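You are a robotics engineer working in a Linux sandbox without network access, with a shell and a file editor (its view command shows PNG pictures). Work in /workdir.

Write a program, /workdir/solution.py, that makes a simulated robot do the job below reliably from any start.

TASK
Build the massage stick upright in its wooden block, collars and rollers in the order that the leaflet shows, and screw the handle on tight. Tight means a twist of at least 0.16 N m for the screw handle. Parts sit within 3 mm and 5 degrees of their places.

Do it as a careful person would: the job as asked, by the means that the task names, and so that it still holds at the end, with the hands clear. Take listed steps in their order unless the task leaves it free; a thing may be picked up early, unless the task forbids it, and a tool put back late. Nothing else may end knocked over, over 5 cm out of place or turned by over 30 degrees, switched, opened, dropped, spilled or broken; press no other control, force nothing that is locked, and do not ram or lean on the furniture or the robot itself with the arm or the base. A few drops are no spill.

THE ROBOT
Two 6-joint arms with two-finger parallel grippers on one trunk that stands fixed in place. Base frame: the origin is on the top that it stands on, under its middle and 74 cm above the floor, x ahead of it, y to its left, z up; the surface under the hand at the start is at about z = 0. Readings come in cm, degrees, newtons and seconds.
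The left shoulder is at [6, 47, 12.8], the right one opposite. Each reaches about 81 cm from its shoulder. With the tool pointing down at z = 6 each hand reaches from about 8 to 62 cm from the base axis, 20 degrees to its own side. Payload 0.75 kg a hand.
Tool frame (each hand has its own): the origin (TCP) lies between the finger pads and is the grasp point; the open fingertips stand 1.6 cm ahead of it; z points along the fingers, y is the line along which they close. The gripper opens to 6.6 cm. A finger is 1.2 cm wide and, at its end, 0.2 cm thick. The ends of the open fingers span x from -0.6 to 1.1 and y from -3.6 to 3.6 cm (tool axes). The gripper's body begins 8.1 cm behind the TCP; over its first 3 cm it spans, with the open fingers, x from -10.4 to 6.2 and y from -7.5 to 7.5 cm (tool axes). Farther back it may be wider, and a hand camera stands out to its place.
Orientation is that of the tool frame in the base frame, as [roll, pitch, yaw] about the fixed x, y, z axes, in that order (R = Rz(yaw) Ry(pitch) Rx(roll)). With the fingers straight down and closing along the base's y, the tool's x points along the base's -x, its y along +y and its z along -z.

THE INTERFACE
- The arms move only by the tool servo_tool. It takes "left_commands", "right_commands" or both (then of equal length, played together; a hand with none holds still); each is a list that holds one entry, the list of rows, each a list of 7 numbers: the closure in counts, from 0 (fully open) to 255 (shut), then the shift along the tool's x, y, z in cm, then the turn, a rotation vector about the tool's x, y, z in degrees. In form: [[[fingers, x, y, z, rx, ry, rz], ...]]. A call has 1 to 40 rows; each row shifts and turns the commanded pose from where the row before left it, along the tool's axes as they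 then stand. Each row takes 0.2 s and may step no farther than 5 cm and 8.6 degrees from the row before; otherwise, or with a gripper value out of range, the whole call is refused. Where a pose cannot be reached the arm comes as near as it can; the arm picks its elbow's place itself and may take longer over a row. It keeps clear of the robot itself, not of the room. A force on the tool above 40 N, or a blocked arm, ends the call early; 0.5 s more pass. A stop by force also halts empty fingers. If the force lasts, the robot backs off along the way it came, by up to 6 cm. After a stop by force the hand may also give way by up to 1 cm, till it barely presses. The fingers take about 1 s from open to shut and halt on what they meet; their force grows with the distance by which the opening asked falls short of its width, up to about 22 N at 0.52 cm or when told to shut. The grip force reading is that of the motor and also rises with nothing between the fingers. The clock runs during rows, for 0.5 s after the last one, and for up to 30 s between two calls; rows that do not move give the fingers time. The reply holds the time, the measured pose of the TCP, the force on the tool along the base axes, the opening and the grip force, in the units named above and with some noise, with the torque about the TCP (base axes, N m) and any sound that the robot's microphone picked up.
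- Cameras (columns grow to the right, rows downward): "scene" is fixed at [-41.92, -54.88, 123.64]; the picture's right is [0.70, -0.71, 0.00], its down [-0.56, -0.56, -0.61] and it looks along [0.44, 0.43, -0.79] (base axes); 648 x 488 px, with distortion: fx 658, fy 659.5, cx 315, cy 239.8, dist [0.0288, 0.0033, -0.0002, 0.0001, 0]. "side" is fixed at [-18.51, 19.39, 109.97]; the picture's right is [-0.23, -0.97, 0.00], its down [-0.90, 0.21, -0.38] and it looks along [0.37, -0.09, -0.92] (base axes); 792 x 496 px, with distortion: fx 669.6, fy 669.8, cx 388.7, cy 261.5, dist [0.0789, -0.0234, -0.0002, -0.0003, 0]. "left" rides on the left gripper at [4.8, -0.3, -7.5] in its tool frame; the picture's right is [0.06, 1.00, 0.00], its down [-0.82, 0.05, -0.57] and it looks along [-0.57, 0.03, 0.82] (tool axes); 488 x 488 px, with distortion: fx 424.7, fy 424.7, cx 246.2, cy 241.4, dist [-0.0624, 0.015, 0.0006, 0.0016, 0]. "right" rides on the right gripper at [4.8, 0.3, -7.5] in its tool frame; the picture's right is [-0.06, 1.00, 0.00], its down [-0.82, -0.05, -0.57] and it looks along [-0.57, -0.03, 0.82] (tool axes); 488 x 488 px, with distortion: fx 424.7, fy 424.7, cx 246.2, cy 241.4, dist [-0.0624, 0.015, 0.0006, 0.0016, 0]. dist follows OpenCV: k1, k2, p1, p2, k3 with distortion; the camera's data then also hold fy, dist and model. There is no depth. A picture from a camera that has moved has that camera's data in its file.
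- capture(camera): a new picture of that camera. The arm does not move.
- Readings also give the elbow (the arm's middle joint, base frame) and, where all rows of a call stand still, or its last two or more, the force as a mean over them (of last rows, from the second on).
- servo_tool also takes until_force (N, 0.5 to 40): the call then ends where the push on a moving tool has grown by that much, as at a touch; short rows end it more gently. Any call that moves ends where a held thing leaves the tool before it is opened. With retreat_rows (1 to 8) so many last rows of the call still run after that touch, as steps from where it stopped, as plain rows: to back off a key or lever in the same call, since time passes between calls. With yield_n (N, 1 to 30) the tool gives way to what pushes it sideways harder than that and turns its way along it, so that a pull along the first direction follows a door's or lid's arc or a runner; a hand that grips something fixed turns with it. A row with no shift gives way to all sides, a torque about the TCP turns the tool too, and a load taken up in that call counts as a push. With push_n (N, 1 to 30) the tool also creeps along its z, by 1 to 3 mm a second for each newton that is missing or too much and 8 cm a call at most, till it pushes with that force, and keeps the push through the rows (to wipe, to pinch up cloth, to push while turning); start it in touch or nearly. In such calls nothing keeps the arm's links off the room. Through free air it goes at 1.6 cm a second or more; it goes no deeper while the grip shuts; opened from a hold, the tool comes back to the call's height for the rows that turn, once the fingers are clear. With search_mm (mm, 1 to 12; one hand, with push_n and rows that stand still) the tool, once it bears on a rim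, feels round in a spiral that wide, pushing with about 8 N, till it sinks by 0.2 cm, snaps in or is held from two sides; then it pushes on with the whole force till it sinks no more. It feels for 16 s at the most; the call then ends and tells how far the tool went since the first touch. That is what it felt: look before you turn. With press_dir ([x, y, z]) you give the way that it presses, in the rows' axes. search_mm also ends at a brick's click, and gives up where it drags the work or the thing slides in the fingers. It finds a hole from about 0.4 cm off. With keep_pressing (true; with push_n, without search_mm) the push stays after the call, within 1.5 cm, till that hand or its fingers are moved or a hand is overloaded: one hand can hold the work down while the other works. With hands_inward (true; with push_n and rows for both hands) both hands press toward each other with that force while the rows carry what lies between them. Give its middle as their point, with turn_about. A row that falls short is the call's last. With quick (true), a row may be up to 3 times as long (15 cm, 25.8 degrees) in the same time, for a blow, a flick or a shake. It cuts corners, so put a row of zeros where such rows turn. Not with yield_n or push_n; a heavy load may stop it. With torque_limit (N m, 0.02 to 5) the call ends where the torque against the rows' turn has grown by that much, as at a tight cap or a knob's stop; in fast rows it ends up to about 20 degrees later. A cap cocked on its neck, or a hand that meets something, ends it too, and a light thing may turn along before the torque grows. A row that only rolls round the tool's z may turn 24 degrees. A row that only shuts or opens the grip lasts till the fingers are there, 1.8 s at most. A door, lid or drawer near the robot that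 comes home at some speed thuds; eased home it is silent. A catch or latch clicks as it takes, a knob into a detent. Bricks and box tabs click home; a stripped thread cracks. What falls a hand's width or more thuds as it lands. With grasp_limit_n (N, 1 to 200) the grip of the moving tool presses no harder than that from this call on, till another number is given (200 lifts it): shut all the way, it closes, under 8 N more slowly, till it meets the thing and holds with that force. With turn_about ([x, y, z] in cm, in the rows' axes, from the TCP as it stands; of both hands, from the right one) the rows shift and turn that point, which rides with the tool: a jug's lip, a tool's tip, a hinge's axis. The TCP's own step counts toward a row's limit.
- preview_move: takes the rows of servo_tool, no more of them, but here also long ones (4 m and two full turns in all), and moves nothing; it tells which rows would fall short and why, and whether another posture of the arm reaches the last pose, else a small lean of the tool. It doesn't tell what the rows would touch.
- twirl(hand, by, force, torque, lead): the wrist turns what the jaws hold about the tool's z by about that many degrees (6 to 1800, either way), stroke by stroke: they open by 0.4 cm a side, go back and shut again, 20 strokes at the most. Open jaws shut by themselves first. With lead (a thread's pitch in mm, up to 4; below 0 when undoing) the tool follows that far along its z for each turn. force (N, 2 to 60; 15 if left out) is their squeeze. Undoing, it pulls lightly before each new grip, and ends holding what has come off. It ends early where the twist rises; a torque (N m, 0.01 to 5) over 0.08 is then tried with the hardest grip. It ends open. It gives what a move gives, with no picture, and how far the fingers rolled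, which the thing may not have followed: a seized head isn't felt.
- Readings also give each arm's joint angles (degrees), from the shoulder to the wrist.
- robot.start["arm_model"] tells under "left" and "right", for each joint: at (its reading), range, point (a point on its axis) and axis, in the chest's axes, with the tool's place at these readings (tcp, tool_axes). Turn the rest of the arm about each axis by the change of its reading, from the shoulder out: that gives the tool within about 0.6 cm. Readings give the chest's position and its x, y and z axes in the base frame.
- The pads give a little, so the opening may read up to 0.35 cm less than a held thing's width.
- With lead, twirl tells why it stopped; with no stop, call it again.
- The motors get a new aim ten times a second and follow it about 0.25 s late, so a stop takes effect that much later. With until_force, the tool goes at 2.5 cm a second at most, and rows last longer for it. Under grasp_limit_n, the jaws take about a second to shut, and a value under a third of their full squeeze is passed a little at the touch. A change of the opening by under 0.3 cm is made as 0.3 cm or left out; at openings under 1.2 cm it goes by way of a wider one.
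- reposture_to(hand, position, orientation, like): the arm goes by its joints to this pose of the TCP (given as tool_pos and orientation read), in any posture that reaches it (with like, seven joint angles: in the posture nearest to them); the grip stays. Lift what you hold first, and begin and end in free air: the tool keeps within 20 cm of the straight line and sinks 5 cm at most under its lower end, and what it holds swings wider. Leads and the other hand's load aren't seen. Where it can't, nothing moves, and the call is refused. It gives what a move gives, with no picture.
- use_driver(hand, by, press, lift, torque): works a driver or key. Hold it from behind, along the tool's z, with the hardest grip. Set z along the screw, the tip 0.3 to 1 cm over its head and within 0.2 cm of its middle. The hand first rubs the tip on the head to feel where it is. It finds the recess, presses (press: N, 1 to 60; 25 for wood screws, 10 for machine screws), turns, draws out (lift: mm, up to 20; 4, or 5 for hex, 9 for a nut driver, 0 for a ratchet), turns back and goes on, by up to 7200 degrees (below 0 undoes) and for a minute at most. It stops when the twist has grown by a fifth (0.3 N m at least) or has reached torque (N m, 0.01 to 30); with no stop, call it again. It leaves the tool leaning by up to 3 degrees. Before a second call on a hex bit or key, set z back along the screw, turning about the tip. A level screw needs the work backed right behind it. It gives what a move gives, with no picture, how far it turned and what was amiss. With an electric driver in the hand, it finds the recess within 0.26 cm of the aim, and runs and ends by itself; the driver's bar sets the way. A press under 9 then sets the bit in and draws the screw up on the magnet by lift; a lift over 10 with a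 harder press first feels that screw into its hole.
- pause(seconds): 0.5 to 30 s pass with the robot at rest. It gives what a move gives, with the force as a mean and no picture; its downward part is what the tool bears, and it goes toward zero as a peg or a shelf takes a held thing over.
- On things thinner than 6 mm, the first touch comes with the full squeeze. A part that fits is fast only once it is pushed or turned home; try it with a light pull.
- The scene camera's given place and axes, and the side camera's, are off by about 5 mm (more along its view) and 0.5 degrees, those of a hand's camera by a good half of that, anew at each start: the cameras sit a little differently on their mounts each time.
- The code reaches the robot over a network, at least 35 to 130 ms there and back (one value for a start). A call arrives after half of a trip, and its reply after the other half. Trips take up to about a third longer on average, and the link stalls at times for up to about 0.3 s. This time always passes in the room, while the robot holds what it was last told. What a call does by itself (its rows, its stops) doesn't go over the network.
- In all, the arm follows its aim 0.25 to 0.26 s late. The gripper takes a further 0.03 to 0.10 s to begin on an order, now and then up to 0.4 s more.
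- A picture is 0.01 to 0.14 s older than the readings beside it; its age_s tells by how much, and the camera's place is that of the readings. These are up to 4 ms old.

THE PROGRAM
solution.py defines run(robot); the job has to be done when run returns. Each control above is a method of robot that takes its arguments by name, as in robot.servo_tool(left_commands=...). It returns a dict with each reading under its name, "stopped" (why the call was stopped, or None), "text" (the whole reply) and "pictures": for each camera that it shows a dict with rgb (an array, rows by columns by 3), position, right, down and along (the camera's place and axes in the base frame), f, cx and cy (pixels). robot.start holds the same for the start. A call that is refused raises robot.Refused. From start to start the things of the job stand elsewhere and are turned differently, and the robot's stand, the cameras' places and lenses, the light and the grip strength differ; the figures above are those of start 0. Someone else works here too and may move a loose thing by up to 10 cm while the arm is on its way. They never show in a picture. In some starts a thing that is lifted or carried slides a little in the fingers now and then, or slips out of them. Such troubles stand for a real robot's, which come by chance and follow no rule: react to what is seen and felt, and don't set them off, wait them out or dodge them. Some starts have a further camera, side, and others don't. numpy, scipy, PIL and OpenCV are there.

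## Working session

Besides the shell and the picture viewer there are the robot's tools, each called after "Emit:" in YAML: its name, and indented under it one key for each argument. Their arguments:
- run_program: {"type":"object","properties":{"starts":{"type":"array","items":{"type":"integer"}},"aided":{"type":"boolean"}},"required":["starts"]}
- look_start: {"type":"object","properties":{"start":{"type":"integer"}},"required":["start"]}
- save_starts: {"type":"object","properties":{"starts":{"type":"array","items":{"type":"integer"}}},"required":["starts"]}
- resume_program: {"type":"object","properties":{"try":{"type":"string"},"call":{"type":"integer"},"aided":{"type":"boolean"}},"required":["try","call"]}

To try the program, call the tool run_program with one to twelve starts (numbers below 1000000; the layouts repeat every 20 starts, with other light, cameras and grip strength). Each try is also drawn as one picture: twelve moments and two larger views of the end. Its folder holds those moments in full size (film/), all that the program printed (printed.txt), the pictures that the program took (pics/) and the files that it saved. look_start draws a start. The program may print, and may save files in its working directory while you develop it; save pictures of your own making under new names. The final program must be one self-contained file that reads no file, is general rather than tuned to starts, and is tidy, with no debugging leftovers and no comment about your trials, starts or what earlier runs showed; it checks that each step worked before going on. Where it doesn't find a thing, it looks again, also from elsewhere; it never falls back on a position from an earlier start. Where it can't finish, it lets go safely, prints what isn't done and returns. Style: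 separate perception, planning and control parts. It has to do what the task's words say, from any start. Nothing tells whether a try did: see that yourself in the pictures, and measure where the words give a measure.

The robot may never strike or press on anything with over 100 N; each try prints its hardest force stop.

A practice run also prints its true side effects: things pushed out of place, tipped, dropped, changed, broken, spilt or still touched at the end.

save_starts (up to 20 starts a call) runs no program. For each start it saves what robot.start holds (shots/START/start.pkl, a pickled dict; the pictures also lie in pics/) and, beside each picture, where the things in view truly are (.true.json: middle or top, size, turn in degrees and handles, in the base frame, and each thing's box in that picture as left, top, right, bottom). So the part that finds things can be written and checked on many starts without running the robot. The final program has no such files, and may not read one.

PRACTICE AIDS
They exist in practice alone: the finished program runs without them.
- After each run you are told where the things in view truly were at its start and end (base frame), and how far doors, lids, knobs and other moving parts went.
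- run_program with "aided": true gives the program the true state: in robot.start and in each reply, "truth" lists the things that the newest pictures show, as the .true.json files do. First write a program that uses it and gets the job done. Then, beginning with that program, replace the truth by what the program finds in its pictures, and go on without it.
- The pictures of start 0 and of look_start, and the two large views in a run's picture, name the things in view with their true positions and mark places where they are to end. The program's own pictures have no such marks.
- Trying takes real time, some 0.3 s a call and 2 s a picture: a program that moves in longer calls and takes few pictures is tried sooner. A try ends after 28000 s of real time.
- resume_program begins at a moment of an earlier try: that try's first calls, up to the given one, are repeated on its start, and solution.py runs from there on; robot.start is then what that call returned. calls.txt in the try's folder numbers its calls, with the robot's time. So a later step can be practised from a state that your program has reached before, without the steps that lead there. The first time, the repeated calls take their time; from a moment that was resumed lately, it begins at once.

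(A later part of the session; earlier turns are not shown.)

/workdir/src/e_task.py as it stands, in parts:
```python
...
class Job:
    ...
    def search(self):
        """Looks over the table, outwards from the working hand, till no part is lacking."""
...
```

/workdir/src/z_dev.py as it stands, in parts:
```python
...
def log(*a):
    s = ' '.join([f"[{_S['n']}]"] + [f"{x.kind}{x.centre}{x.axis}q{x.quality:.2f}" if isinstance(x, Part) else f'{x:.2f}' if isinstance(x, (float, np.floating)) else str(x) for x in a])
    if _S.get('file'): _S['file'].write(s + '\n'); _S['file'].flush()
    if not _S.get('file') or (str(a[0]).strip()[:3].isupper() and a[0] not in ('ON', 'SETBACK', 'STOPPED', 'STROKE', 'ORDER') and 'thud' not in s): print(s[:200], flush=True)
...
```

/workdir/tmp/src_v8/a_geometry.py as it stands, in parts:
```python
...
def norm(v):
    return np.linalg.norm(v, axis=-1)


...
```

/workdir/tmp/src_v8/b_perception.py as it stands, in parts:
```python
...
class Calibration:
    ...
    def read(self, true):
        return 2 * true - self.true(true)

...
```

```bash
cd /workdir && cat src/d_control.py src/c_planning.py | cut -c1-170 | head -700
```

```text
# ======================================================================================
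# Control
# ======================================================================================

SHUT = 255


def closure_for(width):
    return round(SHUT * (1 - width / OPEN))


def camera_pose(picture):
    axes = np.column_stack([picture[name] for name in ("right", "down", "along")])
    return pose(picture["position"], Rotation.from_matrix(axes).as_matrix())


class Link:
    """The robot and its newest readings."""

    def __init__(self, robot):
        self.robot, self.reply = robot, robot.start

    def ask(self, control, **arguments):
        try:
            return getattr(self.robot, control)(**arguments)
        except self.robot.Refused as refusal:
            raise Setback(f"a call was refused: {refusal}") from refusal

    def move(self, **arguments):
        self.reply = self.ask("servo_tool", **arguments)
        return self.reply["stopped"]


class Arm:
    """One arm, moved by where its tool truly is. Every move is told as a step from the measured pose."""

    def __init__(self, link, side):
        self.link, self.side = link, side
        self.chain = Chain(link.reply["arm_model"][side], link.reply["chest position"])
        self.calibration = Calibration(self.chain, np.linalg.inv(self.measured) @ camera_pose(self.picture()))
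        self.closure, self.load, self.wood = 0, None, None

    def reading(self, name):
        return np.array(self.link.reply[f"{self.side}_{name}"], float)

    @property
    def measured(self):
        return pose(self.reading("tool_pos"), Rotation.from_euler("xyz", self.reading("orientation"), True).as_matrix())

    @property
    def posture(self):
        return self.calibration.true(self.chain.solve(self.measured))

    @property
    def tool(self):
        return self.chain.tool(self.posture)

    def picture(self):
        return self.link.ask("capture", camera=self.side)["pictures"][self.side]

    def read_at(self, picture):
        return self.chain.solve(camera_pose(picture) @ np.linalg.inv(self.calibration.nominal))

    def view(self, picture, past_load=True):
        view = View(picture, self.calibration.camera(self.read_at(picture)), self.wood)
        view.tool = view.frame @ np.linalg.inv(self.calibration.mount)
        for finger in fingers(self.reading("grip_width") + 0.1 * (self.closure == SHUT)):
            view.hide(carry(view.tool, finger))
        if self.load and past_load:
            view.hide(surface(self.load.moved(view.tool)))
        seen_view(view)  #D
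        return view

    def commands(self, postures):
        tools = [self.measured] + list(self.chain.tool(self.calibration.read(np.array(postures))))
        steps = [np.linalg.inv(a) @ b for a, b in zip(tools, tools[1:])]
        return [[self.closure] + np.r_[step[:3, 3], rotation_vector(step[:3, :3])].round(3).tolist() for step in steps]

    def play(self, postures, **options):
        """Runs through the postures, one a row. Gives why the arm was stopped, or None."""
        rows = self.commands(postures)
        for first in range(0, len(rows), 40):
            if stopped := self.link.move(**{f"{self.side}_commands": [rows[first:first + 40]]}, **options):
                return stopped
        return None

    def admits(self, tool):
        """Whether the robot, which keeps well clear of its own body, lets the hand come down to that pose."""
        inner = shifted(tool, 0.4 * unit((self.chain.shoulder - tool[:3, 3]) * FLAT))
        way = [*np.linspace(self.posture, self.chain.solve(backed(tool, APPROACH)), 4)[1:], self.chain.solve(inner)]
        text = self.link.ask("preview_move", **{f"{self.side}_commands": [self.commands(way)]})["text"]
        log('    admits', tool[:3, 3], tool[2, :3], text[:200].replace('short by', 'off'))  #D
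        return not ("body" in text and "no clear posture" in text)

    def rows(self, posture_at, step, turn):
        """Postures along a way from 0 to 1, so close that no row shifts or turns the tool too far."""
        count = 1
        while True:
            postures = np.array([posture_at(t) for t in np.linspace(0, 1, count + 1)])
            tools = self.chain.tool(postures)
            turns = norm(rotation_vector(np.swapaxes(tools[:-1, :3, :3], 1, 2) @ tools[1:, :3, :3]))
            excess = max(norm(np.diff(tools[:, :3, 3], axis=0)).max() / step, turns.max() / turn)
            if excess <= 1:
                return list(postures[1:])
            count = int(count * excess) + 1

    def sweep(self, corners):
        """Runs through the corners of a path in joint space, and a little way back if it is stopped."""
        postures = [q for a, b in zip(corners, corners[1:]) for q in self.rows(lambda t: a + t * (b - a), 3.0, 7.5)]
        stopped = self.play(postures)
        if stopped:
            passed = [corners[0]] + postures[:np.argmin(norm(postures - self.posture))]
            self.play(self.rows(lambda t: self.posture + t * (passed[-2:][0] - self.posture), 2.0, 6.0))
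        self.expect_free(stopped)

    def rise(self, height):
        """Leans back till the hand is that high."""
        goal = self.posture
        while self.chain.tool(goal)[2, 3] < height and goal[1] > -45:
            goal = goal - [0, 1, 0.3 * np.sign(goal[2] - 50), 0, 0.5 * np.sign(goal[4] - 100), 0]
        self.sweep([self.posture, goal])

    def straight(self, goal, step):
        start = self.tool
        shift, turn = goal[:3, 3] - start[:3, 3], rotation_vector(goal[:3, :3] @ start[:3, :3].T)
        return self.rows(lambda t: self.chain.solve(pose(start[:3, 3] + t * shift, rotation(t * turn) @ start[:3, :3])),
                         step, 6.0)

    def line(self, goal):
        self.expect_free(self.play(self.straight(goal, 2.0)))

    def arc(self, goal, centre, pace, **options):
        """Swings to the pose round an upright axis through the centre."""
        start = self.tool
        turn = rotation_vector(goal[:3, :3] @ start[:3, :3].T)
        drift = goal[:3, 3] - pivoted(start, rotation(turn), centre)[:3, 3]

        def posture_at(t):
            return self.chain.solve(shifted(pivoted(start, rotation(t * turn), centre), t * drift))

        return self.play(self.rows(posture_at, 2.0, pace), **options)

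    def expect_free(self, stopped):
        if stopped:
            raise Setback(f"the {self.side} arm was stopped: {stopped}")

    def miss(self, goal):
        return goal[:3, 3] - self.tool[:3, 3]

    def settle(self, goal, tolerance, tries=4):
        """Goes to the pose and steps on by what is missing, as the joints' friction holds the arm back."""
        for _ in range(tries):
            if norm(self.miss(goal)) < tolerance and norm(rotation_vector(goal[:3, :3].T @ self.tool[:3, :3])) < 2:
                break
            self.line(goal)
            log('      settle', self.miss(goal), self.chain.solve(goal) - self.posture)  #D

    def creep(self, goal, way, step, patience=1.3):
        """Closes in on the pose in short steps along a line. Gives how far short of it the arm was held up."""
        lag, stopped = 0.0, None
        while (left := self.miss(goal) @ way) > 0.08 and lag < patience and not stopped:
            stride, aside = min(step, left + 0.04), self.miss(goal) - left * way
            stopped = self.play(self.straight(shifted(goal, (stride - left) * way - 0.35 * aside), 0.3))
            lag = max(lag + stride - (left - self.miss(goal) @ way), 0)
            log('      creep', self.miss(goal) - (self.miss(goal) @ way) * way, round(self.miss(goal) @ way, 2), 'lag', round(lag, 2), self.reading('force'))  #D
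        return left

    def grip(self, closure):
        self.closure = closure
        self.play([self.posture] * 3)

    def grips(self, kind):
        widest = 2 * max(RADIUS[kind], FLANGE * (kind == "handle"))
        return self.closure == SHUT and 2 * RADIUS[kind] - 0.7 < self.reading("grip_width") < widest + 0.25


# ======================================================================================
# Planning
# ======================================================================================

# Balls (x, y, z, radius) in the tool frame: one finger from its inner face, and the rest of the hand.
FINGER_BALLS = np.array([(0.5, 0.15, 0.9, 0.55), (0.3, 0.4, -0.6, 0.9), (0.1, 0.8, -2.4, 1.4), (0, 1.1, -4.6, 2.0)])
HAND_BALLS = np.array([(-8.9, 0, -11.6, 3.0), (-5.5, 0, -12.5, 2.2), (4.9, 0, -8, 1.6), (-1, 0, -12, 3.2),
                       (-0.7, 0, -16, 3.5), (0, 0, -20, 4.5)] + [(-0.5, y, -8.3, 2.2) for y in (-5.5, -2, 2, 5.5)])
APPROACH, RETREAT, CARRYING_HEIGHT, SHOVE = 9.0, 7.0, 8.5, 6.0
REARMOST, MIDWAY, FOREMOST = -17.0, 21.0, 54.0
# The handle in the frame of the hand that turns it.
TURNING_GRIP = Part("handle", PAD + hand_axes(0, 60)[2], hand_axes(0, 60)[2])


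def from_segment(points, a, b):
    along = np.clip(np.sum((points - a) * (b - a), -1) / np.maximum(norm(b - a) ** 2, 1e-9), 0, 1)
    return norm(points - a - along[..., None] * (b - a))


def capsule(a, b, radius):
    return lambda points: from_segment(points, np.asarray(a, float), np.asarray(b, float)) - radius


def spheres(centres, radii):
    return lambda points: (norm(points[..., None, :] - centres) - radii).min(-1)


def outside(gaps):
    return norm(np.maximum(gaps, 0)) + np.minimum(gaps.max(-1), 0)


def drum(centre, radius, top):
    return lambda points: outside(np.stack([norm((points - centre) * FLAT) - radius, points[..., 2] - top], -1))


def octagon(centre, half, top):
    return lambda points: outside(np.stack([((points - centre)[..., :2] @ circle(8).T).max(-1) - half,
                                            points[..., 2] - top], -1))


def box(frame, half):
    return lambda points: outside(np.abs((points - frame[:3, 3]) @ frame[:3, :3]) - half)


def easel(place):
    facing = about(2, place[2])
    middle, top = page_points(place, [(0, PAGE_HEIGHT / 2), (0, PAGE_HEIGHT)])
    return [box(pose(middle, facing @ about(1, -PAGE_LEAN)), (0.6, PAGE_WIDTH / 2, PAGE_HEIGHT / 2)),
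            box(pose(place * FLAT - EASEL_DEPTH / 2 * facing[:, 0], facing), (EASEL_DEPTH / 2, PAGE_WIDTH / 2, 0.6)),
            box(pose(top * FLAT - 2 * facing[:, 0], facing), (3.0, PAGE_WIDTH / 2, top[2]))]


def distance(obstacles, points):
    return np.min([obstacle(points) for obstacle in obstacles], 0)


def opening(kind):
    return 2 * RADIUS[kind] + 2.0


def backed(tool, length):
    return tool @ pose([0.0, 0.0, -length])


def hazard(tool, load):
    """The cost of moving through tool poses. A load is best kept low, level and over the middle of the table."""
    x, z = tool[..., 0, 3], tool[..., 2, 3]
    slant = norm(tool[..., :2, :3] @ load.axis) * (load.kind in RINGS)
    return 1 + 0.045 * np.maximum(z - CARRYING_HEIGHT, 1) * np.maximum(np.abs(x - MIDWAY), 6) * (1 + 12 * slant)


def cheapest_route(cost, passable):
    """The nodes from node 0 to node 1 of a graph whose edges are checked only when a route takes them."""
    while True:
        before = dijkstra(cost, indices=0, return_predecessors=True)[1]
        if before[1] < 0:
            raise NoWay("there is no free way for the arm")
        route = [1]
        while route[0]:
            route.insert(0, before[route[0]])
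        blocked = [(a, b) for a, b in zip(route, route[1:]) if not passable(a, b)]
        if not blocked:
            return route
        for a, b in blocked:
            cost[a, b] = cost[b, a] = 0


class Scene:
    """What is known of the things on the table."""

    def __init__(self, shoulders):
        self.fixtures = [drum(np.zeros(3), 4.8, 6.0), capsule((0, 0, 6), (0, 0, 9), 3.6),
                         capsule((0, 0, 8), (-15, 0, 55), 2.4), capsule((-11, -5, 66), (-11, 5, 66), 8.0)]
        for shoulder in shoulders:
            self.fixtures += [octagon(shoulder, 10.2, 8.5), drum(shoulder, 5.0, 16.0),
                              box(pose(shoulder * FLAT - [14, 0, 0]), (6.5, 5.5, 6.5))]
        self.bases = [lathe([(0, 4.8), (5, 4.8), (9, 3.6)], 16)]
        self.bases += [shoulder * FLAT + lathe(profile, 16) for shoulder in shoulders
                       for profile in ([(0, 10.6), (0.8, 10.6)], [(0, 6.3), (9, 6.3), (16, 5)])]
        self.parts, self.stack = [], []
        self.foot = self.plate = self.stud = self.leaflet = None
        self.mapped = False

    @property
    def rod_axis(self):
        return unit(self.stud - self.foot.centre)

    @property
    def stack_top(self):
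        return STACK_FOOT + sum(2 * HALF[kind] for kind in self.stack)

    def loose(self, kind):
        return [part for part in self.parts if part.kind == kind and part.sure]

    def doubt(self, kind):
        """The parts of that kind count again only once they have been seen anew."""
        for part in self.loose(kind):
            part.sure = False

    def contradicts(self, part):
        return any(other.kind != part.kind or abs(other.axis @ part.axis) < 0.7
                   for other in self.parts if norm(other.centre - part.centre) < 2.0)

    def on_rod(self, height):
        return self.stud + (height - STUD_TOP) * self.rod_axis

    def move_stud(self, stud):
        """The rod can lean a little in its block; beyond that the block has to stand elsewhere."""
        lean = (stud - self.foot.centre) * FLAT
        shift = unit(lean) * max(norm(lean) - 0.7, 0)
        self.stud, self.foot, self.plate = stud, self.foot.moved(pose(shift)), shifted(self.plate, shift)

    def stick(self):
        return [capsule(self.foot.centre, self.on_rod(STUD_TOP - 0.6), 1.0),
                capsule(self.foot.centre, self.on_rod(self.stack_top - 1.2), 2.3)]

    def obstacles(self, without=None):
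        """Everything to keep clear of, without one part or without the "stick"."""
        found = list(self.fixtures)
        for part in self.parts:
            if not isinstance(without, Part) or norm(part.centre - without.centre) > 1.5:
                reach = max(HALF[part.kind] - 1.2, 0) * part.axis
                found.append(drum(part.centre, RADIUS[part.kind], part.centre[2] + part.rest) if part.upright
                             else capsule(part.centre - reach, part.centre + reach, 2.2))
        if self.foot is not None:
            found += [box(self.plate, (PLATE_HALF, PLATE_HALF, PLATE_TOP)),
                      drum(self.foot.centre, SOCKET_RADIUS, SOCKET_TOP)] + (self.stick() if without != "stick" else [])
        return found + (easel(self.leaflet) if self.leaflet is not None else [])

    def screen(self, view):
        """The view without the robot's bases, the stick and the leaflet."""
        heights = (PLATE_TOP, SOCKET_TOP, STACK_FOOT, self.stack_top, STUD_TOP)
        stick = [np.vstack([self.on_rod(z) + lathe([(0, radius)], 12) for z in ends])
                 for radius, *ends in zip((SOCKET_RADIUS, 1.9, 2.3, 1.1), heights, heights[1:])]
        page = page_points(self.leaflet, grid((-PAGE_WIDTH / 2, PAGE_WIDTH / 2), (0, PAGE_HEIGHT)))
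< truncated lines 334-359 >
...      prevails = all(rival.quality < part.quality + 0.15 for rival in rivals)
            if prevails and distance(self.fixtures, part.centre + 1.5 * UP) > 0:
                self.parts = [other for other in self.parts if other not in rivals] + [part]
        return seen


class Planner:
    """Chooses postures and paths for an arm. An arm has a chain, a calibration, a posture and a load."""

    def __init__(self, scene, arms):
        self.scene, self.arms = scene, arms
        self.random = np.random.default_rng(0)

    @staticmethod
    def balls(arm, q, load, width=OPEN):
        """The centres and radii of balls that cover the hand, its load and the arm, for each posture."""
        local = [HAND_BALLS] + [(FINGER_BALLS + [0, width / 2, 0, 0]) * [1, side, 1, 1] for side in (-1, 1)]
        if load is not None:
            along = max(HALF[load.kind] - 1.2, 0) * np.linspace(-1, 1, 4)
            local += [[np.r_[load.centre + t * load.axis, RADIUS[load.kind] + 0.3] for t in along]]
        local = np.vstack(local)
        elbow, wrist, tool, _ = arm.chain.links(q)
        links = [elbow + t * (wrist - elbow) for t in (0, 0.17, 0.34, 0.5, 0.67, 0.84)]
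        links += [elbow + t * (arm.chain.shoulder - elbow) for t in (0.17, 0.34, 0.5)]
        hand = local[:, :3] @ np.swapaxes(tool[:, :3, :3], 1, 2) + tool[:, None, :3, 3]
        return np.hstack([hand, np.stack(links, 1)]), np.r_[local[:, 3], 6, 4.5, 4, 3.5, 3.5, 3.5, 6, 5, 4]

    def surroundings(self, arm, without=None):
        other = self.other(arm)
        centres, radii = self.balls(other, other.posture[None], other.load)
        return self.scene.obstacles(without) + [spheres(centres[0], radii)]

    def other(self, arm):
        return self.arms[1 - self.arms.index(arm)]

    def clearance(self, arm, q, load=None, without=None, floor=-np.inf, shut=False):
        """The least gap between the arm and anything else, for each posture."""
        part = without if isinstance(without, Part) else load
        centres, radii = self.balls(arm, q, load, 0.0 if shut else opening(part.kind) if part else OPEN)
        gaps = distance(self.surroundings(arm, without), centres) - radii
        heights = centres[..., 2] - radii
        table = np.minimum(heights[:, :len(HAND_BALLS)].min(1), heights[:, :-3].min(1) - floor)
        elbow, wrist = centres[:, -9], centres[:, 5]
        upper_arm = from_segment(centres[:, :-9], arm.chain.shoulder, elbow[:, None]) - radii[:-9] - 2.5
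        forearm = 2 * (from_segment(centres[:, 0], elbow, wrist) - 5.8)
        ahead = arm.chain.tool(q)[:, 0, 3]
        return np.min([gaps.min(1), table, upper_arm.min(1), forearm, ahead - REARMOST, FOREMOST - ahead], 0)

    def ranked(self, arm, options, load=None, without=None, least=0.4, spare=4.0, shut=False):
        """Of the options (lists of tool poses), those the arm can take up, as (merit, option), the best first."""
        fit = []
        for option in options:
            q = np.array([arm.chain.solve(tool) for tool in option])
            slack = arm.chain.slack(arm.calibration.read(q))
            if slack > spare and np.abs(np.diff(q, axis=0)).max(initial=0) < 100:
                gap = self.clearance(arm, q, load, without, shut=shut).min()
                if gap > least:
                    effort = np.abs(q[0] - arm.posture).max() / 400 + np.abs(q[:, 3]).max() / 300
                    fit.append((1.5 * np.sqrt(min(gap, 4.0)) + min(slack, 24) / 12 - effort, option))
        return best_first(fit)

    def waypoints(self, arm, start, goal):
        """Postures by which a path may go; with a load also ones that keep it level, low or as high as an end."""
        chain = arm.chain
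        ends = chain.tool(np.array([start, goal]))
        between = start + self.random.random((200, 1)) * (goal - start)
        between += self.random.normal(size=between.shape) * [22, 22, 25, 15, 18, 25]
        tools = [shifted(end, rise * UP) for end in ends for rise in (4, 9, 16, 26)]
        low, high = sorted(ends, key=lambda end: end[2, 3])
        for tool in chain.tool(between[:150]) if arm.load else ():
            axes = about(2, heading(tool[:3, 1]) - heading(low[:3, 1])) @ low[:3, :3]
            tools += [pose(tool[:3, 3] * FLAT + height * UP, axes) for height in (CARRYING_HEIGHT, high[2, 3])]
        raised = [np.r_[q[0], -25, 100, q[3:]] for q in (start, goal)]
        return np.vstack([between, raised, [chain.solve(tool) for tool in tools]])

    def path(self, arm, goal):
        """The corners of a free path in joint space."""
        chain, ends = arm.chain, np.array([arm.posture, goal])
        floor = 0.0 if self.scene.mapped else STUD_TOP
        levers = np.radians([40, 45, 35, 15, 18, 6])
        end_gaps = self.clearance(arm, ends, arm.load, floor=floor) - 0.3

        def free(q):
            wanted = np.minimum(3.0, (end_gaps + 0.15 * norm((q[:, None] - ends) * levers)).min(1))
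            return self.clearance(arm, q, arm.load, floor=floor) > wanted

        def passable(a, b):
            return free(np.linspace(nodes[a], nodes[b], int(length[a, b] / 1.5))).all()

        nodes = self.waypoints(arm, *ends)
        nodes = np.vstack([ends, nodes[free(nodes) & [chain.slack(q) > 8 for q in nodes]]])
        length, weight = norm((nodes[:, None] - nodes) * levers) + 3.0, 1.0
        if arm.load:
            weight = hazard(chain.tool(0.79 * nodes[:, None] + 0.21 * nodes), arm.load)
        return nodes[cheapest_route(length * (weight + np.transpose(weight)), passable)]

    def lookouts(self, arm, point, length, dips, azimuths=range(0, 360, 10)):
        """Tool poses from which the hand's camera has the point in plain sight, the best first."""
        obstacles, options = self.surroundings(arm), []
        for dip, azimuth in grid(dips, azimuths):
            axes = about(2, azimuth - 90) @ about(0, -90 - dip)
            eye = point - length * axes[:, 2]
            if distance(obstacles, np.linspace(eye, point - 5 * axes[:, 2], 14)).min() > 0.5:
                cameras = [pose(eye, axes @ about(2, roll)) for roll in (0, 180)]
                options += [[camera @ np.linalg.inv(arm.calibration.mount)] for camera in cameras]
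        return [option[0] for _, option in self.ranked(arm, options, arm.load, least=3.0)]

    def search_spots(self):
        """Spots that cover as much of the table as the hands can reach."""
        spots = grid(range(-9, 58, 6), range(-60, 61, 6), [1]) + self.random.uniform(-3, 3, 3) * FLAT
        reach = np.min([norm((spots - arm.chain.shoulder) * FLAT) for arm in self.arms], 0)
        return spots[(distance(self.scene.obstacles(), spots) > 0) & (reach < 64)]

    def grasps(self, arm, part, for_mounting=True):
        """Ways to take a part, as (merit, pose). For mounting, the camera gets to look down its axis."""
        handle = part.kind == "handle"
        if part.upright:
            azimuths, tilts, leans, places = range(0, 360, 10), [60] if handle else [36, 26], [0], [-1]
        else:
            azimuths = heading(part.axis) + grid((0, 180), (0, -9, 9)).sum(1)
            tilts, leans, places = [-30], [-12, 0, 12], [-1]
        if not for_mounting:
            tilts = [60] if handle and part.upright else range(-45, 46, 15)
            leans, places = [-12, 0, 12], [-1, -2.7, 2.7]
        tips, options = np.vstack([finger[:2] for finger in fingers(opening(part.kind))]), []
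        for azimuth, tilt, lean, place in grid(azimuths, tilts, leans, places if handle else [0]):
            axes = rotation(lean * towards(azimuth)) @ hand_axes(azimuth, tilt)
            tool = pose(part.centre + place * part.axis - axes @ PAD, axes)
            low = carry(tool, tips)[:, 2].min() - (part.centre[2] - part.rest)
            tool = backed(tool, max(0.3 - low, 0) / -axes[2, 2])
            options.append([backed(tool, APPROACH), backed(tool, 3.0), shifted(tool, 5 * UP), tool])
        return best_first((merit - 8 * abs(tool[:3, 1] @ part.axis) - 4 * abs(tool[2, 1]), tool) for merit, (*_, tool)
                          in self.ranked(arm, options, without=part, least=0.4 if for_mounting else 0.1))

    def shoves(self, arm, part):
        """Ways to push a part on its side lengthwise out of a tight spot, as (merit, first pose, direction)."""
        found, half = [], HALF[part.kind]
        for way in () if part.upright else (unit(part.axis * FLAT), -unit(part.axis * FLAT)):
            track = part.centre * FLAT + 0.5 * UP + np.linspace(half - 1, half + SHOVE, 6)[:, None] * way
            room, outward = distance(self.scene.obstacles(part), track), abs(track[-1, 0] - MIDWAY)
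            if room.min() < RADIUS[part.kind] - 0.7 or outward > 26:
                continue
            tip = part.centre - (half + 1.8) * way - 0.7 * UP
            hands = [rotation(lean * way) @ hand_axes(heading(way), tilt) @ about(2, turn)
                     for lean, tilt, turn in grid(range(-30, 31, 15), (0, 15, 30), (0, 180))]
            tools = [pose(tip - axes @ FINGER[:2].mean(0), axes) for axes in hands]
            options = [[backed(tool, APPROACH)] + [shifted(tool, t * way) for t in np.linspace(0, SHOVE + 2, 4)]
                       for tool in tools]
            found += [(merit + 0.5 * min(room[-1], 6) - 0.05 * outward, option[1], way)
                      for merit, option in self.ranked(arm, options, without=part, shut=True)]
        return found

    def lifting(self, arm):
        """Tool poses that take the load off the table, first away from anything that it would rub against."""
        tools = [shifted(arm.tool, way) for way in lathe([(1, 0), (1, 1.5)], 12)]
        room = self.clearance(arm, np.array([arm.chain.solve(tool) for tool in tools]), arm.load)
        aside = tools[0 if room[0] > 1.3 else np.argmax(room)]
        log('    lifting', room[0], room.max(), aside[:3, 3] - arm.tool[:3, 3])  #D
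        return aside, shifted(aside, 5 * UP)

    def over_rod(self, load, azimuth, height):
        """The tool pose that holds the load in line with the rod, its mouth at that height."""
        ahead = unit(UP - load.axis[2] * load.axis)
        axes = swing(UP, self.scene.rod_axis) @ about(2, azimuth) @ [ahead, np.cross(load.axis, ahead), load.axis]
        return pose(self.scene.on_rod(height) - axes @ load.mouth, axes)

    def turning(self, azimuth):
        """The tool pose in which the handle on the rod is turned."""
        return self.over_rod(TURNING_GRIP, azimuth, STUD_TOP - 0.8)

    def above_stud(self, arm, azimuth):
        """The tool pose in which the camera looks straight down the rod, past any load."""
        axes = hand_axes(azimuth, 55)
        return pose(self.scene.stud + 14.5 * UP - axes @ arm.calibration.mount[:3, 3], axes)

    def mountings(self, arm, load):
        """Azimuths from which the load can go on the rod, as (merit, azimuth); the handle needs room to turn."""
        tilt, leeway = (60, 14) if load.kind == "handle" else (30, 48)
        if load.axis @ hand_axes(0, tilt)[2] < np.cos(np.radians(leeway)) or norm(load.centre - PAD) > 2.5:
            return []
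        options = []
        for azimuth in heading(self.scene.stud - arm.chain.shoulder) + np.arange(-90, 91, 5):
            turns = (0, 20, 40) if load.kind == "handle" else (0,)
            options.append([self.above_stud(arm, azimuth), self.over_rod(load, azimuth, STUD_TOP + 3)]
                           + [backed(self.over_rod(load, azimuth, STUD_TOP - 2), RETREAT)]
                           + [self.over_rod(load, azimuth - turn, STUD_TOP - 2) for turn in turns])
        return [(merit, heading(option[0][:3, 2])) for merit, option in self.ranked(arm, options, load, "stick", 1.5)]

    def fetchings(self, parts):
        """The ways to bring one of the parts straight to the rod, as (merit, arm, part, grasp)."""
        found = []
        for arm, part in itertools.product(self.arms, parts):
            best = {}
            for merit, grasp in self.grasps(arm, part):
                load = gripped(part, grasp)
                slant = tuple(load.axis.round(1))
                if slant not in best:
                    best[slant] = self.mountings(arm, load)[:1]
                found += [(merit + 0.5 * ease - 4 * (1 - part.quality), arm, part, grasp) for ease, _ in best[slant]]
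        return best_first(found)

    def set_downs(self, arm, load):
        """Tool poses that lay the load on the table, as flat as the hand can, where it is easy to fetch."""
        def hanging(tilt):
            return load.moved(pose(np.zeros(3), hand_axes(0, tilt)))

        lying = load.kind == "handle"
        tilt = (min if lying else max)(range(-44, 37, 2), key=lambda tilt: abs(hanging(tilt).axis[2]))
        low = min(surface(hanging(tilt))[:, 2].min(), (FINGER[:2] @ hand_axes(0, tilt)[2]).min() - 0.2)
        level = pose(-hanging(tilt).centre * FLAT - low * UP, hand_axes(0, tilt))
        spots = grid(np.arange(8, 38, 3), np.arange(-30, 31, 3), [0])
        room = np.minimum(distance(self.scene.obstacles(), spots), 9) - 0.04 * norm(spots - [24, 0, 0])
        for spot in spots[np.argsort(-room)[:40:2]]:
            tools = [pose(spot, about(2, turn)) @ level for turn in range(0, 360, 30)]
            for _, (_, tool) in self.ranked(arm, [[shifted(tool, 6 * UP), tool] for tool in tools], load, least=1.5):
                if any(way[0] > 6 for way in self.fetchings([load.moved(tool).settled()])):
                    yield tool

    def stroke(self, arm, load, azimuth):
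        """The widest range of azimuths round the given one through which the hand can turn the handle."""
        def end(step):
            reached = azimuth
            while abs(reached - azimuth) < 100 and self.ranked(
                    arm, [[self.over_rod(load, a, STUD_TOP - 1) for a in (reached, reached + 2 * step)]],
                    without="stick", least=2.0):
                reached += step
            return reached

        first, last = end(4), end(-4)
        spare = max(first - last - 100, 0) / 2
        return first - spare, last + spare

    def holds(self, arm):
        """Ways to hold the rod's own handle from the side, each as a pose before it and the pose at it."""
        options = []
        for azimuth, tilt in grid(range(0, 360, 10), (-75, -62)):
            tool = backed(pose(self.scene.foot.centre - 0.4 * UP, hand_axes(azimuth, tilt)), 0.2)
            options.append([backed(tool, RETREAT), tool])
        return [option for _, option in self.ranked(arm, options, without="stick", least=0.3)]


def as_load(part, tool):
    """The part in the tool's frame; a ring's axis is taken to point to the camera's side."""
    load = part.moved(np.linalg.inv(tool))
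    if load.kind != "handle" and load.axis @ [1, 0, -1] < 0:
        load.axis = -load.axis
    return load


def gripped(part, tool):
    """The load as the closing fingers square it up."""
    load = as_load(part, tool)
    return Part(load.kind, load.centre * [1, 0, 1], unit(load.axis * [1, 0, 1]))
```

```bash
cd /workdir && cat > tmp/m1.py <<'EOF'
import glob,re,numpy as np
rows=[]
for f in sorted(glob.glob('runs/03[0-9]_*/log.txt')+glob.glob('runs/04*/log.txt')):
    L=open(f).read().splitlines()
    i=0
    while i<len(L):
        if 'creep' in L[i]:
            j=i; seq=[]
            while j<len(L) and ('creep' in L[j] or 'STOPPED' in L[j] or 'TEXT' in L[j]):
                m=re.search(r'\] (-?[\d.]+) lag ([\d.]+) \[(.*)\]',L[j])
                if m: seq.append((float(m[1]),float(m[2]),np.linalg.norm([float(x) for x in m[3].split()])))
                j+=1
            if seq:
                s=np.array(seq); rows.append((s[:,2].max(),f,L[i][:6],s[-1,0],s[-1,1],len(s),L[j][:60] if j<len(L) else ''))
            i=j
        else: i+=1
rows.sort(reverse=True)
print(len(rows))
for r in rows[:40]: print(round(r[0],1),*r[1:])
print(np.percentile([r[0] for r in rows],[50,90,95,99]))
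EOF
python3 tmp/m1.py; sed -n '/def screen/,/return seen/p' src/c_planning.py
```

```text
775
39.7 runs/041_start2025/log.txt [436]  0.1 1.57 14 [450]     grip 2.88
20.0 runs/032_start73/log.txt [211]  0.14 2.64 17 [228]     grip 3.98
18.3 runs/041_start2016/log.txt [77]   0.14 2.52 16 [93]     grip 2.86
15.5 runs/033_start76/log.txt [223]  1.13 1.67 6 [232]     admits [17.46 -5.73  1.61] [ 0.44  0.   -0.9 ] eve
12.4 runs/032_start72/log.txt [374]  1.03 1.4 11 [385]     travel left [11.74 10.03 32.89] [-82.  -1.  76.   
12.0 runs/037_start96/log.txt [389]  1.24 1.27 9 [398]     travel right [11.31  0.39 32.15] [85. 20. 54. -2. 
11.9 runs/033_start76/log.txt [418]  1.16 1.2 9 [427]     travel right [11.18  0.09 32.8 ] [84. 19. 53. -2. 
11.6 runs/032_start73/log.txt [137]  0.07 0.32 5 [142]     grip 3.95
10.7 runs/037_start91/log.txt [178]  -0.07 0.05 5 [183]     grip 3.95
10.6 runs/033_start79/log.txt [406]  1.2 1.23 9 [415]     travel left [12.06 18.6  32.44] [-77. -16.  90.  -
10.4 runs/033_start74/log.txt [163]  0.04 0.11 5 [168]     grip 3.96
9.6 runs/033_start79/log.txt [111]  0.05 0.12 5 [116]     grip 3.96
9.6 runs/037_start85/log.txt [272]  0.06 0.0 1 [273]       settle [0.02 0.01 0.02] [-0.1  -0.18  0.37  0.26
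9.6 runs/041_start2015/log.txt [579]  0.06 0.29 5 [584]     grip 2.84
9.6 runs/033_start75/log.txt [384]  1.01 1.28 11 [395]     travel left [15.5   9.53 32.42] [-69.   3.  73. -1
9.6 runs/041_start100/log.txt [400]  1.19 1.25 8 [408]     travel left [11.45 14.58 32.48] [-81.  -9.  85.   
9.5 runs/037_start85/log.txt [270]  -0.44 0.0 1 [271]     load smooth[ 0.25 -0.01  0.5 ][ 0.52 -0.   -0.86]q
9.5 runs/037_start91/log.txt [309]  -0.16 0.0 1 [310]     load knobbly[ 0.14 -0.01  0.79][ 0.58  0.   -0.81]
9.4 runs/037_start85/log.txt [274]  -0.07 0.19 10 [285] calib 87 size [1.74 0.14 1.3  0.82] xy med/90 [0.04 0.
9.3 runs/032_start71/log.txt [333]  0.03 0.16 5 [338]     grip 3.98
9.1 runs/037_start85/log.txt [343]  -0.36 0.0 2 [345]     load collar[ 0.19 -0.03  1.33][ 0.58  0.   -0.81]q
9.1 runs/041_start125/log.txt [227]  -0.81 0.0 2 [229]     load ribbed[ 0.24 -0.02  0.52][ 0.59  0.   -0.81]q
9.0 runs/032_start69/log.txt [266]  -0.68 0.0 3 [269]     load smooth[ 0.36 -0.03  0.4 ][ 0.59  0.   -0.81]q
9.0 runs/037_start85/log.txt [306]  -0.78 0.0 2 [308]     load knobbly[ 0.19 -0.02  0.94][ 0.59 -0.   -0.81]
8.9 runs/041_start125/log.txt [340]  -0.98 0.0 3 [343]     load collar[ 0.22 -0.01  1.3 ][ 0.59  0.   -0.81]q
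8.9 runs/032_start71/log.txt [237]  -1.01 0.0 2 [239]     load ribbed[ 0.32 -0.    0.28][ 0.59  0.   -0.81]q
8.8 runs/033_start76/log.txt [338]  -0.02 0.28 11 [350] calib 78 size [2.42 0.59 1.35 0.45] xy med/90 [0.03 0.
8.8 runs/041_start2025/log.txt [354]  -0.53 0.0 2 [356]     load smooth[ 0.11 -0.02  0.67][ 0.59 -0.   -0.8 ]q
8.7 runs/032_start71/log.txt [199]  -0.06 0.08 5 [204]     grip 3.97
8.7 runs/032_start73/log.txt [175]  0.04 0.14 5 [180]     grip 3.96
8.7 runs/041_start2022/log.txt [236]  0.62 1.45 13 [250] calib 106 size [1.86 0.98 1.6  0.72] xy med/90 [0.11 0
8.7 runs/037_start91/log.txt [311]  0.06 0.27 13 [325] calib 78 size [1.56 0.15 0.71 0.56] xy med/90 [0.06 0.
8.6 runs/041_start2016/log.txt [466]  0.03 0.39 12 [479] calib 108 size [2.39 0.76 1.67 0.44] xy med/90 [0.03 0
8.6 runs/033_start74/log.txt [382]  1.06 1.34 10 [392]     travel left [11.53 10.26 32.55] [-82.  -1.  77.   
8.6 runs/041_start2016/log.txt [463]  -0.48 0.0 2 [465]     load knobbly[ 0.36 -0.03  0.45][ 0.59  0.   -0.81]
8.5 runs/041_start125/log.txt [265]  -0.05 0.0 1 [266]       settle [-0.07  0.07 -0.  ] [ 0.03  0.15 -0.22  0
8.5 runs/033_start76/log.txt [335]  -0.67 0.0 2 [337]     load knobbly[ 0.36 -0.02  0.45][ 0.59  0.   -0.81]
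8.4 runs/032_start66/log.txt [294]  -0.77 0.0 2 [296]     load knobbly[ 0.23 -0.03  0.64][ 0.59 -0.   -0.81]
8.4 runs/037_start96/log.txt [275]  -0.15 0.02 9 [285] calib 74 size [1.73 0.66 1.52 0.46] xy med/90 [0.06 0.
8.4 runs/033_start76/log.txt [302]  -0.07 0.0 1 [303]       settle [-0.09 -0.05  0.03] [ 0.02  0.06 -0.21  0
[ 4.9729267   7.85951622  8.35541686 10.90930011]
    def screen(self, view):
        """The view without the robot's bases, the stick and the leaflet."""
        heights = (PLATE_TOP, SOCKET_TOP, STACK_FOOT, self.stack_top, STUD_TOP)
        stick = [np.vstack([self.on_rod(z) + lathe([(0, radius)], 12) for z in ends])
                 for radius, *ends in zip((SOCKET_RADIUS, 1.9, 2.3, 1.1), heights, heights[1:])]
        page = page_points(self.leaflet, grid((-PAGE_WIDTH / 2, PAGE_WIDTH / 2), (0, PAGE_HEIGHT)))
        return view.without(self.bases + stick + [page])

    def shows(self, view, spots):
        """For each spot of the table, whether the view shows all round it."""
        return sample(self.screen(view).clear, view.project(spots[:, None] + lathe([(0, 1.5), (0, 5)], 8))).min(1) > 0.5

    def take_in(self, view):
        """Drops the parts in whose place the view shows bare wood, and adds those that it shows.

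        A part is sure once it has been seen in two views.
        """
        def gone(part):
            return share([view], "wood", part.centre + lathe([(0, 1.0)], 8)).mean() > 0.54

        known = self.parts = [part for part in self.parts if not gone(part)]
        screened = self.screen(view)
        seen = [part for part in find_parts(screened) if on_wood(screened, part)]
        for part in sorted(seen, key=lambda part: part.quality):
            level = PLATE_TOP * (np.abs(carry(np.linalg.inv(self.plate), part.centre)[:2]).max() < PLATE_HALF)
            part = Part(part.kind, view.on_level(unit(part.centre - view.position), level + part.rest),
                        part.axis, part.quality)
            for other in known:
                if other.kind == part.kind and norm(other.centre - part.centre) < 2.8:
                    other.sure = part.sure = True
            rivals = [other for other in self.parts if norm((other.centre - part.centre) * FLAT) < 2.8]
            prevails = all(rival.quality < part.quality + 0.15 for rival in rivals)
            if prevails and distance(self.fixtures, part.centre + 1.5 * UP) > 0:
                self.parts = [other for other in self.parts if other not in rivals] + [part]
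        return seen
```

```bash
cd /workdir && awk -F'[][]' '$2>=385 && $2<=440' runs/041_start2022/log.txt | cut -c1-220 | head -90
```

```text
[385]       creep [-0.02 -0.04  0.02] 0.36 lag 0.09 [ 0.6 -0.1  1.9]
[386]       creep [-0.01 -0.    0.  ] -0.07 lag 0.05 [-0.5  0.8  1.8]
[387]     grip 3.96
[387]     lifting -0.42 1.03 [0.75 1.3  1.  ]
[390] TEXT heard: thud
[393] DROPPED smooth [15.28  4.83 33.63] [([12.5, -35.8, 1.2], -161.0, 0), ([22.9, 22.1, 1.2], 166.0, 0)]
[394]     travel left [24.82  7.14 31.13] [-45.  25.  58. -50.  98. -88.] miss [ 0.1  -0.4   0.25]
[395]   search [19.1   2.17  1.  ] 205 ['handle', 'smooth?', 'collar', 'knobbly']
[395]   AGAIN smooth[18.7   4.07  1.2 ][0. 0. 1.]q0.93
[396]     travel left [23.63  7.06 24.57] [-46.  29.  65. -49.  98. -74.] miss [-0.13  0.42 -0.6 ]
[398]     travel left [24.3  36.45 35.69] [-30. -22.  85.   0. 100.  -0.] miss [-0.1   0.36  0.23]
[399]     travel right [ 24.3  -36.43  35.68] [ 30. -22.  85.   0. 100.  -0.] miss [ 0.54  0.34 -0.13]
[400]     admits [19.74  4.15  2.12] [ 0.49 -0.21 -0.85] every row is in reach
[401]     travel left [24.52  4.14  9.74] [-56.  48.  55. -26.  96. -31.] miss [ 0.06 -0.5   0.3 ]
[402]     pick smooth[19.41  4.39  3.12][0. 0. 1.]q0.98 [-0.09 -0.07  0.  ]
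[402] SETBACK the smooth is no longer where it was
[403]     travel left [24.3  36.45 35.69] [-30. -22.  85.   0. 100.  -0.] miss [ 0.06 -0.06 -0.14]
[404]     admits [19.35  3.98  2.26] [ 0.25 -0.21 -0.94] every row is in reach
[405]     travel left [22.29  3.87 10.76] [-62.  40.  62. -17.  87. -18.] miss [ 0.03 -0.61  0.63]
[406]     pick smooth[19.14  4.38  2.72][0. 0. 1.]q0.94 [ 0.2  -0.06  0.  ]
[406] SETBACK the smooth is no longer where it was
[407]     travel left [24.3  36.45 35.69] [-30. -22.  85.   0. 100.  -0.] miss [-0.14  0.24  0.3 ]
[408]     admits [19.85  4.26  2.12] [ 0.49  0.21 -0.85] every row is in reach
[409]     travel left [24.63  4.28  9.74] [-56.  47.  56. -26.  96. -77.] miss [-0.11 -0.57  0.27]
[410]     pick smooth[19.22  4.33  2.73][0. 0. 1.]q0.95 [-0.32  0.38  0.  ]
[410] SETBACK the smooth is no longer where it was
[411]     travel left [24.3  36.45 35.69] [-30. -22.  85.   0. 100.  -0.] miss [-0.01  0.39  0.01]
[412]     admits [19.6  3.9  1.9] [ 0.69 -0.21 -0.69] every row is in reach
[413]     travel right [25.32  0.82  8.13] [52. 51. 59. 46. 83. 86.] miss [-0.01  0.82  0.72]
[414]     pick smooth[19.25  4.43  2.69][0. 0. 1.]q0.96 [-0.35  0.32  0.  ]
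[414] SETBACK the smooth is no longer where it was
[415]     travel left [19.51 19.42 26.17] [-64.   1.  83.  -0.  95.  20.] miss [ 0.29 -0.63  0.31]
[416]   search [22.54  1.47  1.  ] 210 ['handle', 'smooth?', 'collar', 'knobbly']
[416]   AGAIN smooth[19.08  3.56  1.2 ][0. 0. 1.]q0.72
[417]     travel left [19.21 17.75 20.64] [-66.   4.  91.  -0.  85.  28.] miss [-0.28  0.31 -0.53]
[419]     travel left [24.3  36.45 35.69] [-30. -22.  85.   0. 100.  -0.] miss [-0.2   0.3   0.88]
[420]     travel right [ 24.3  -36.43  35.68] [ 30. -22.  85.   0. 100.  -0.] miss [-0.11 -0.37 -0.05]
[421]     admits [19.64  3.09  2.26] [ 0.25 -0.21 -0.94] every row is in reach
[422]     travel left [22.37  1.97 10.76] [-65.  48.  49. -13.  97.  -3.] miss [-0.27 -0.42 -0.34]
[423]     pick smooth[19.16  4.38  2.81][0. 0. 1.]q0.93 [-0.3  0.8  0. ]
[423] SETBACK the smooth is no longer where it was
[424]     travel left [24.3  36.45 35.69] [-30. -22.  85.   0. 100.  -0.] miss [-0.37  0.14  0.25]
[425]     admits [19.66  4.72  2.12] [ 0.49  0.21 -0.85] every row is in reach
[426]     travel left [24.15  6.37  9.74] [-53.  37.  74. -31.  81. -88.] miss [-0.39 -0.15 -0.14]
[427]     pick smooth[19.28  4.33  2.81][0. 0. 1.]q0.90 [-0.23  0.01  0.  ]
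[427] SETBACK the smooth is no longer where it was
[428]     travel left [24.3  36.45 35.69] [-30. -22.  85.   0. 100.  -0.] miss [ 0.32  0.17 -0.07]
[429]     admits [18.99  4.29  2.3 ] [-0.   -0.21 -0.98] every row is in reach
[430]     travel left [20.2   5.73 11.11] [-66.  26.  83. -12.  66. -22.] miss [-0.04 -0.7   0.4 ]
[431]     pick smooth[19.04  4.52  2.71][0. 0. 1.]q0.78 [ 0.59 -0.33  0.  ]
[431] SETBACK the smooth is no longer where it was
[432]     travel left [24.3  36.45 35.69] [-30. -22.  85.   0. 100.  -0.] miss [0.03 0.26 0.36]
[433]     admits [19.63  3.65  2.55] [-0.49  0.21 -0.85] every row is in reach
[434]     travel right [22.69 -0.02 10.17] [ 59.  35.  77.  35.  62. -63.] miss [0.44 0.75 0.44]
[435]     pick smooth[19.23  4.26  2.38][0. 0. 1.]q0.92 [-0.63  1.55 -0.  ]
[435] SETBACK the smooth is no longer where it was
[435] GAVE UP smooth
[436]     travel right [ 24.3  -36.43  35.68] [ 30. -22.  85.   0. 100.  -0.] miss [-0.34 -0.01  0.41]
[437]     admits [ 15.16 -14.93   1.61] [ 0.44  0.   -0.9 ] every row is in reach
[438]     travel right [ 17.7  -11.91   9.7 ] [68. 34. 76.  8. 94. 16.] miss [0.11 0.28 0.26]
[439]     pick knobbly[ 14.79 -14.98   1.18][0. 0. 1.]q1.00 [-0.03  0.36  0.  ]
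[440]       settle [-0.19 -0.24 -0.15] [ 0.23 -0.18  0.69 -0.15 -0.31 -0.23]
```

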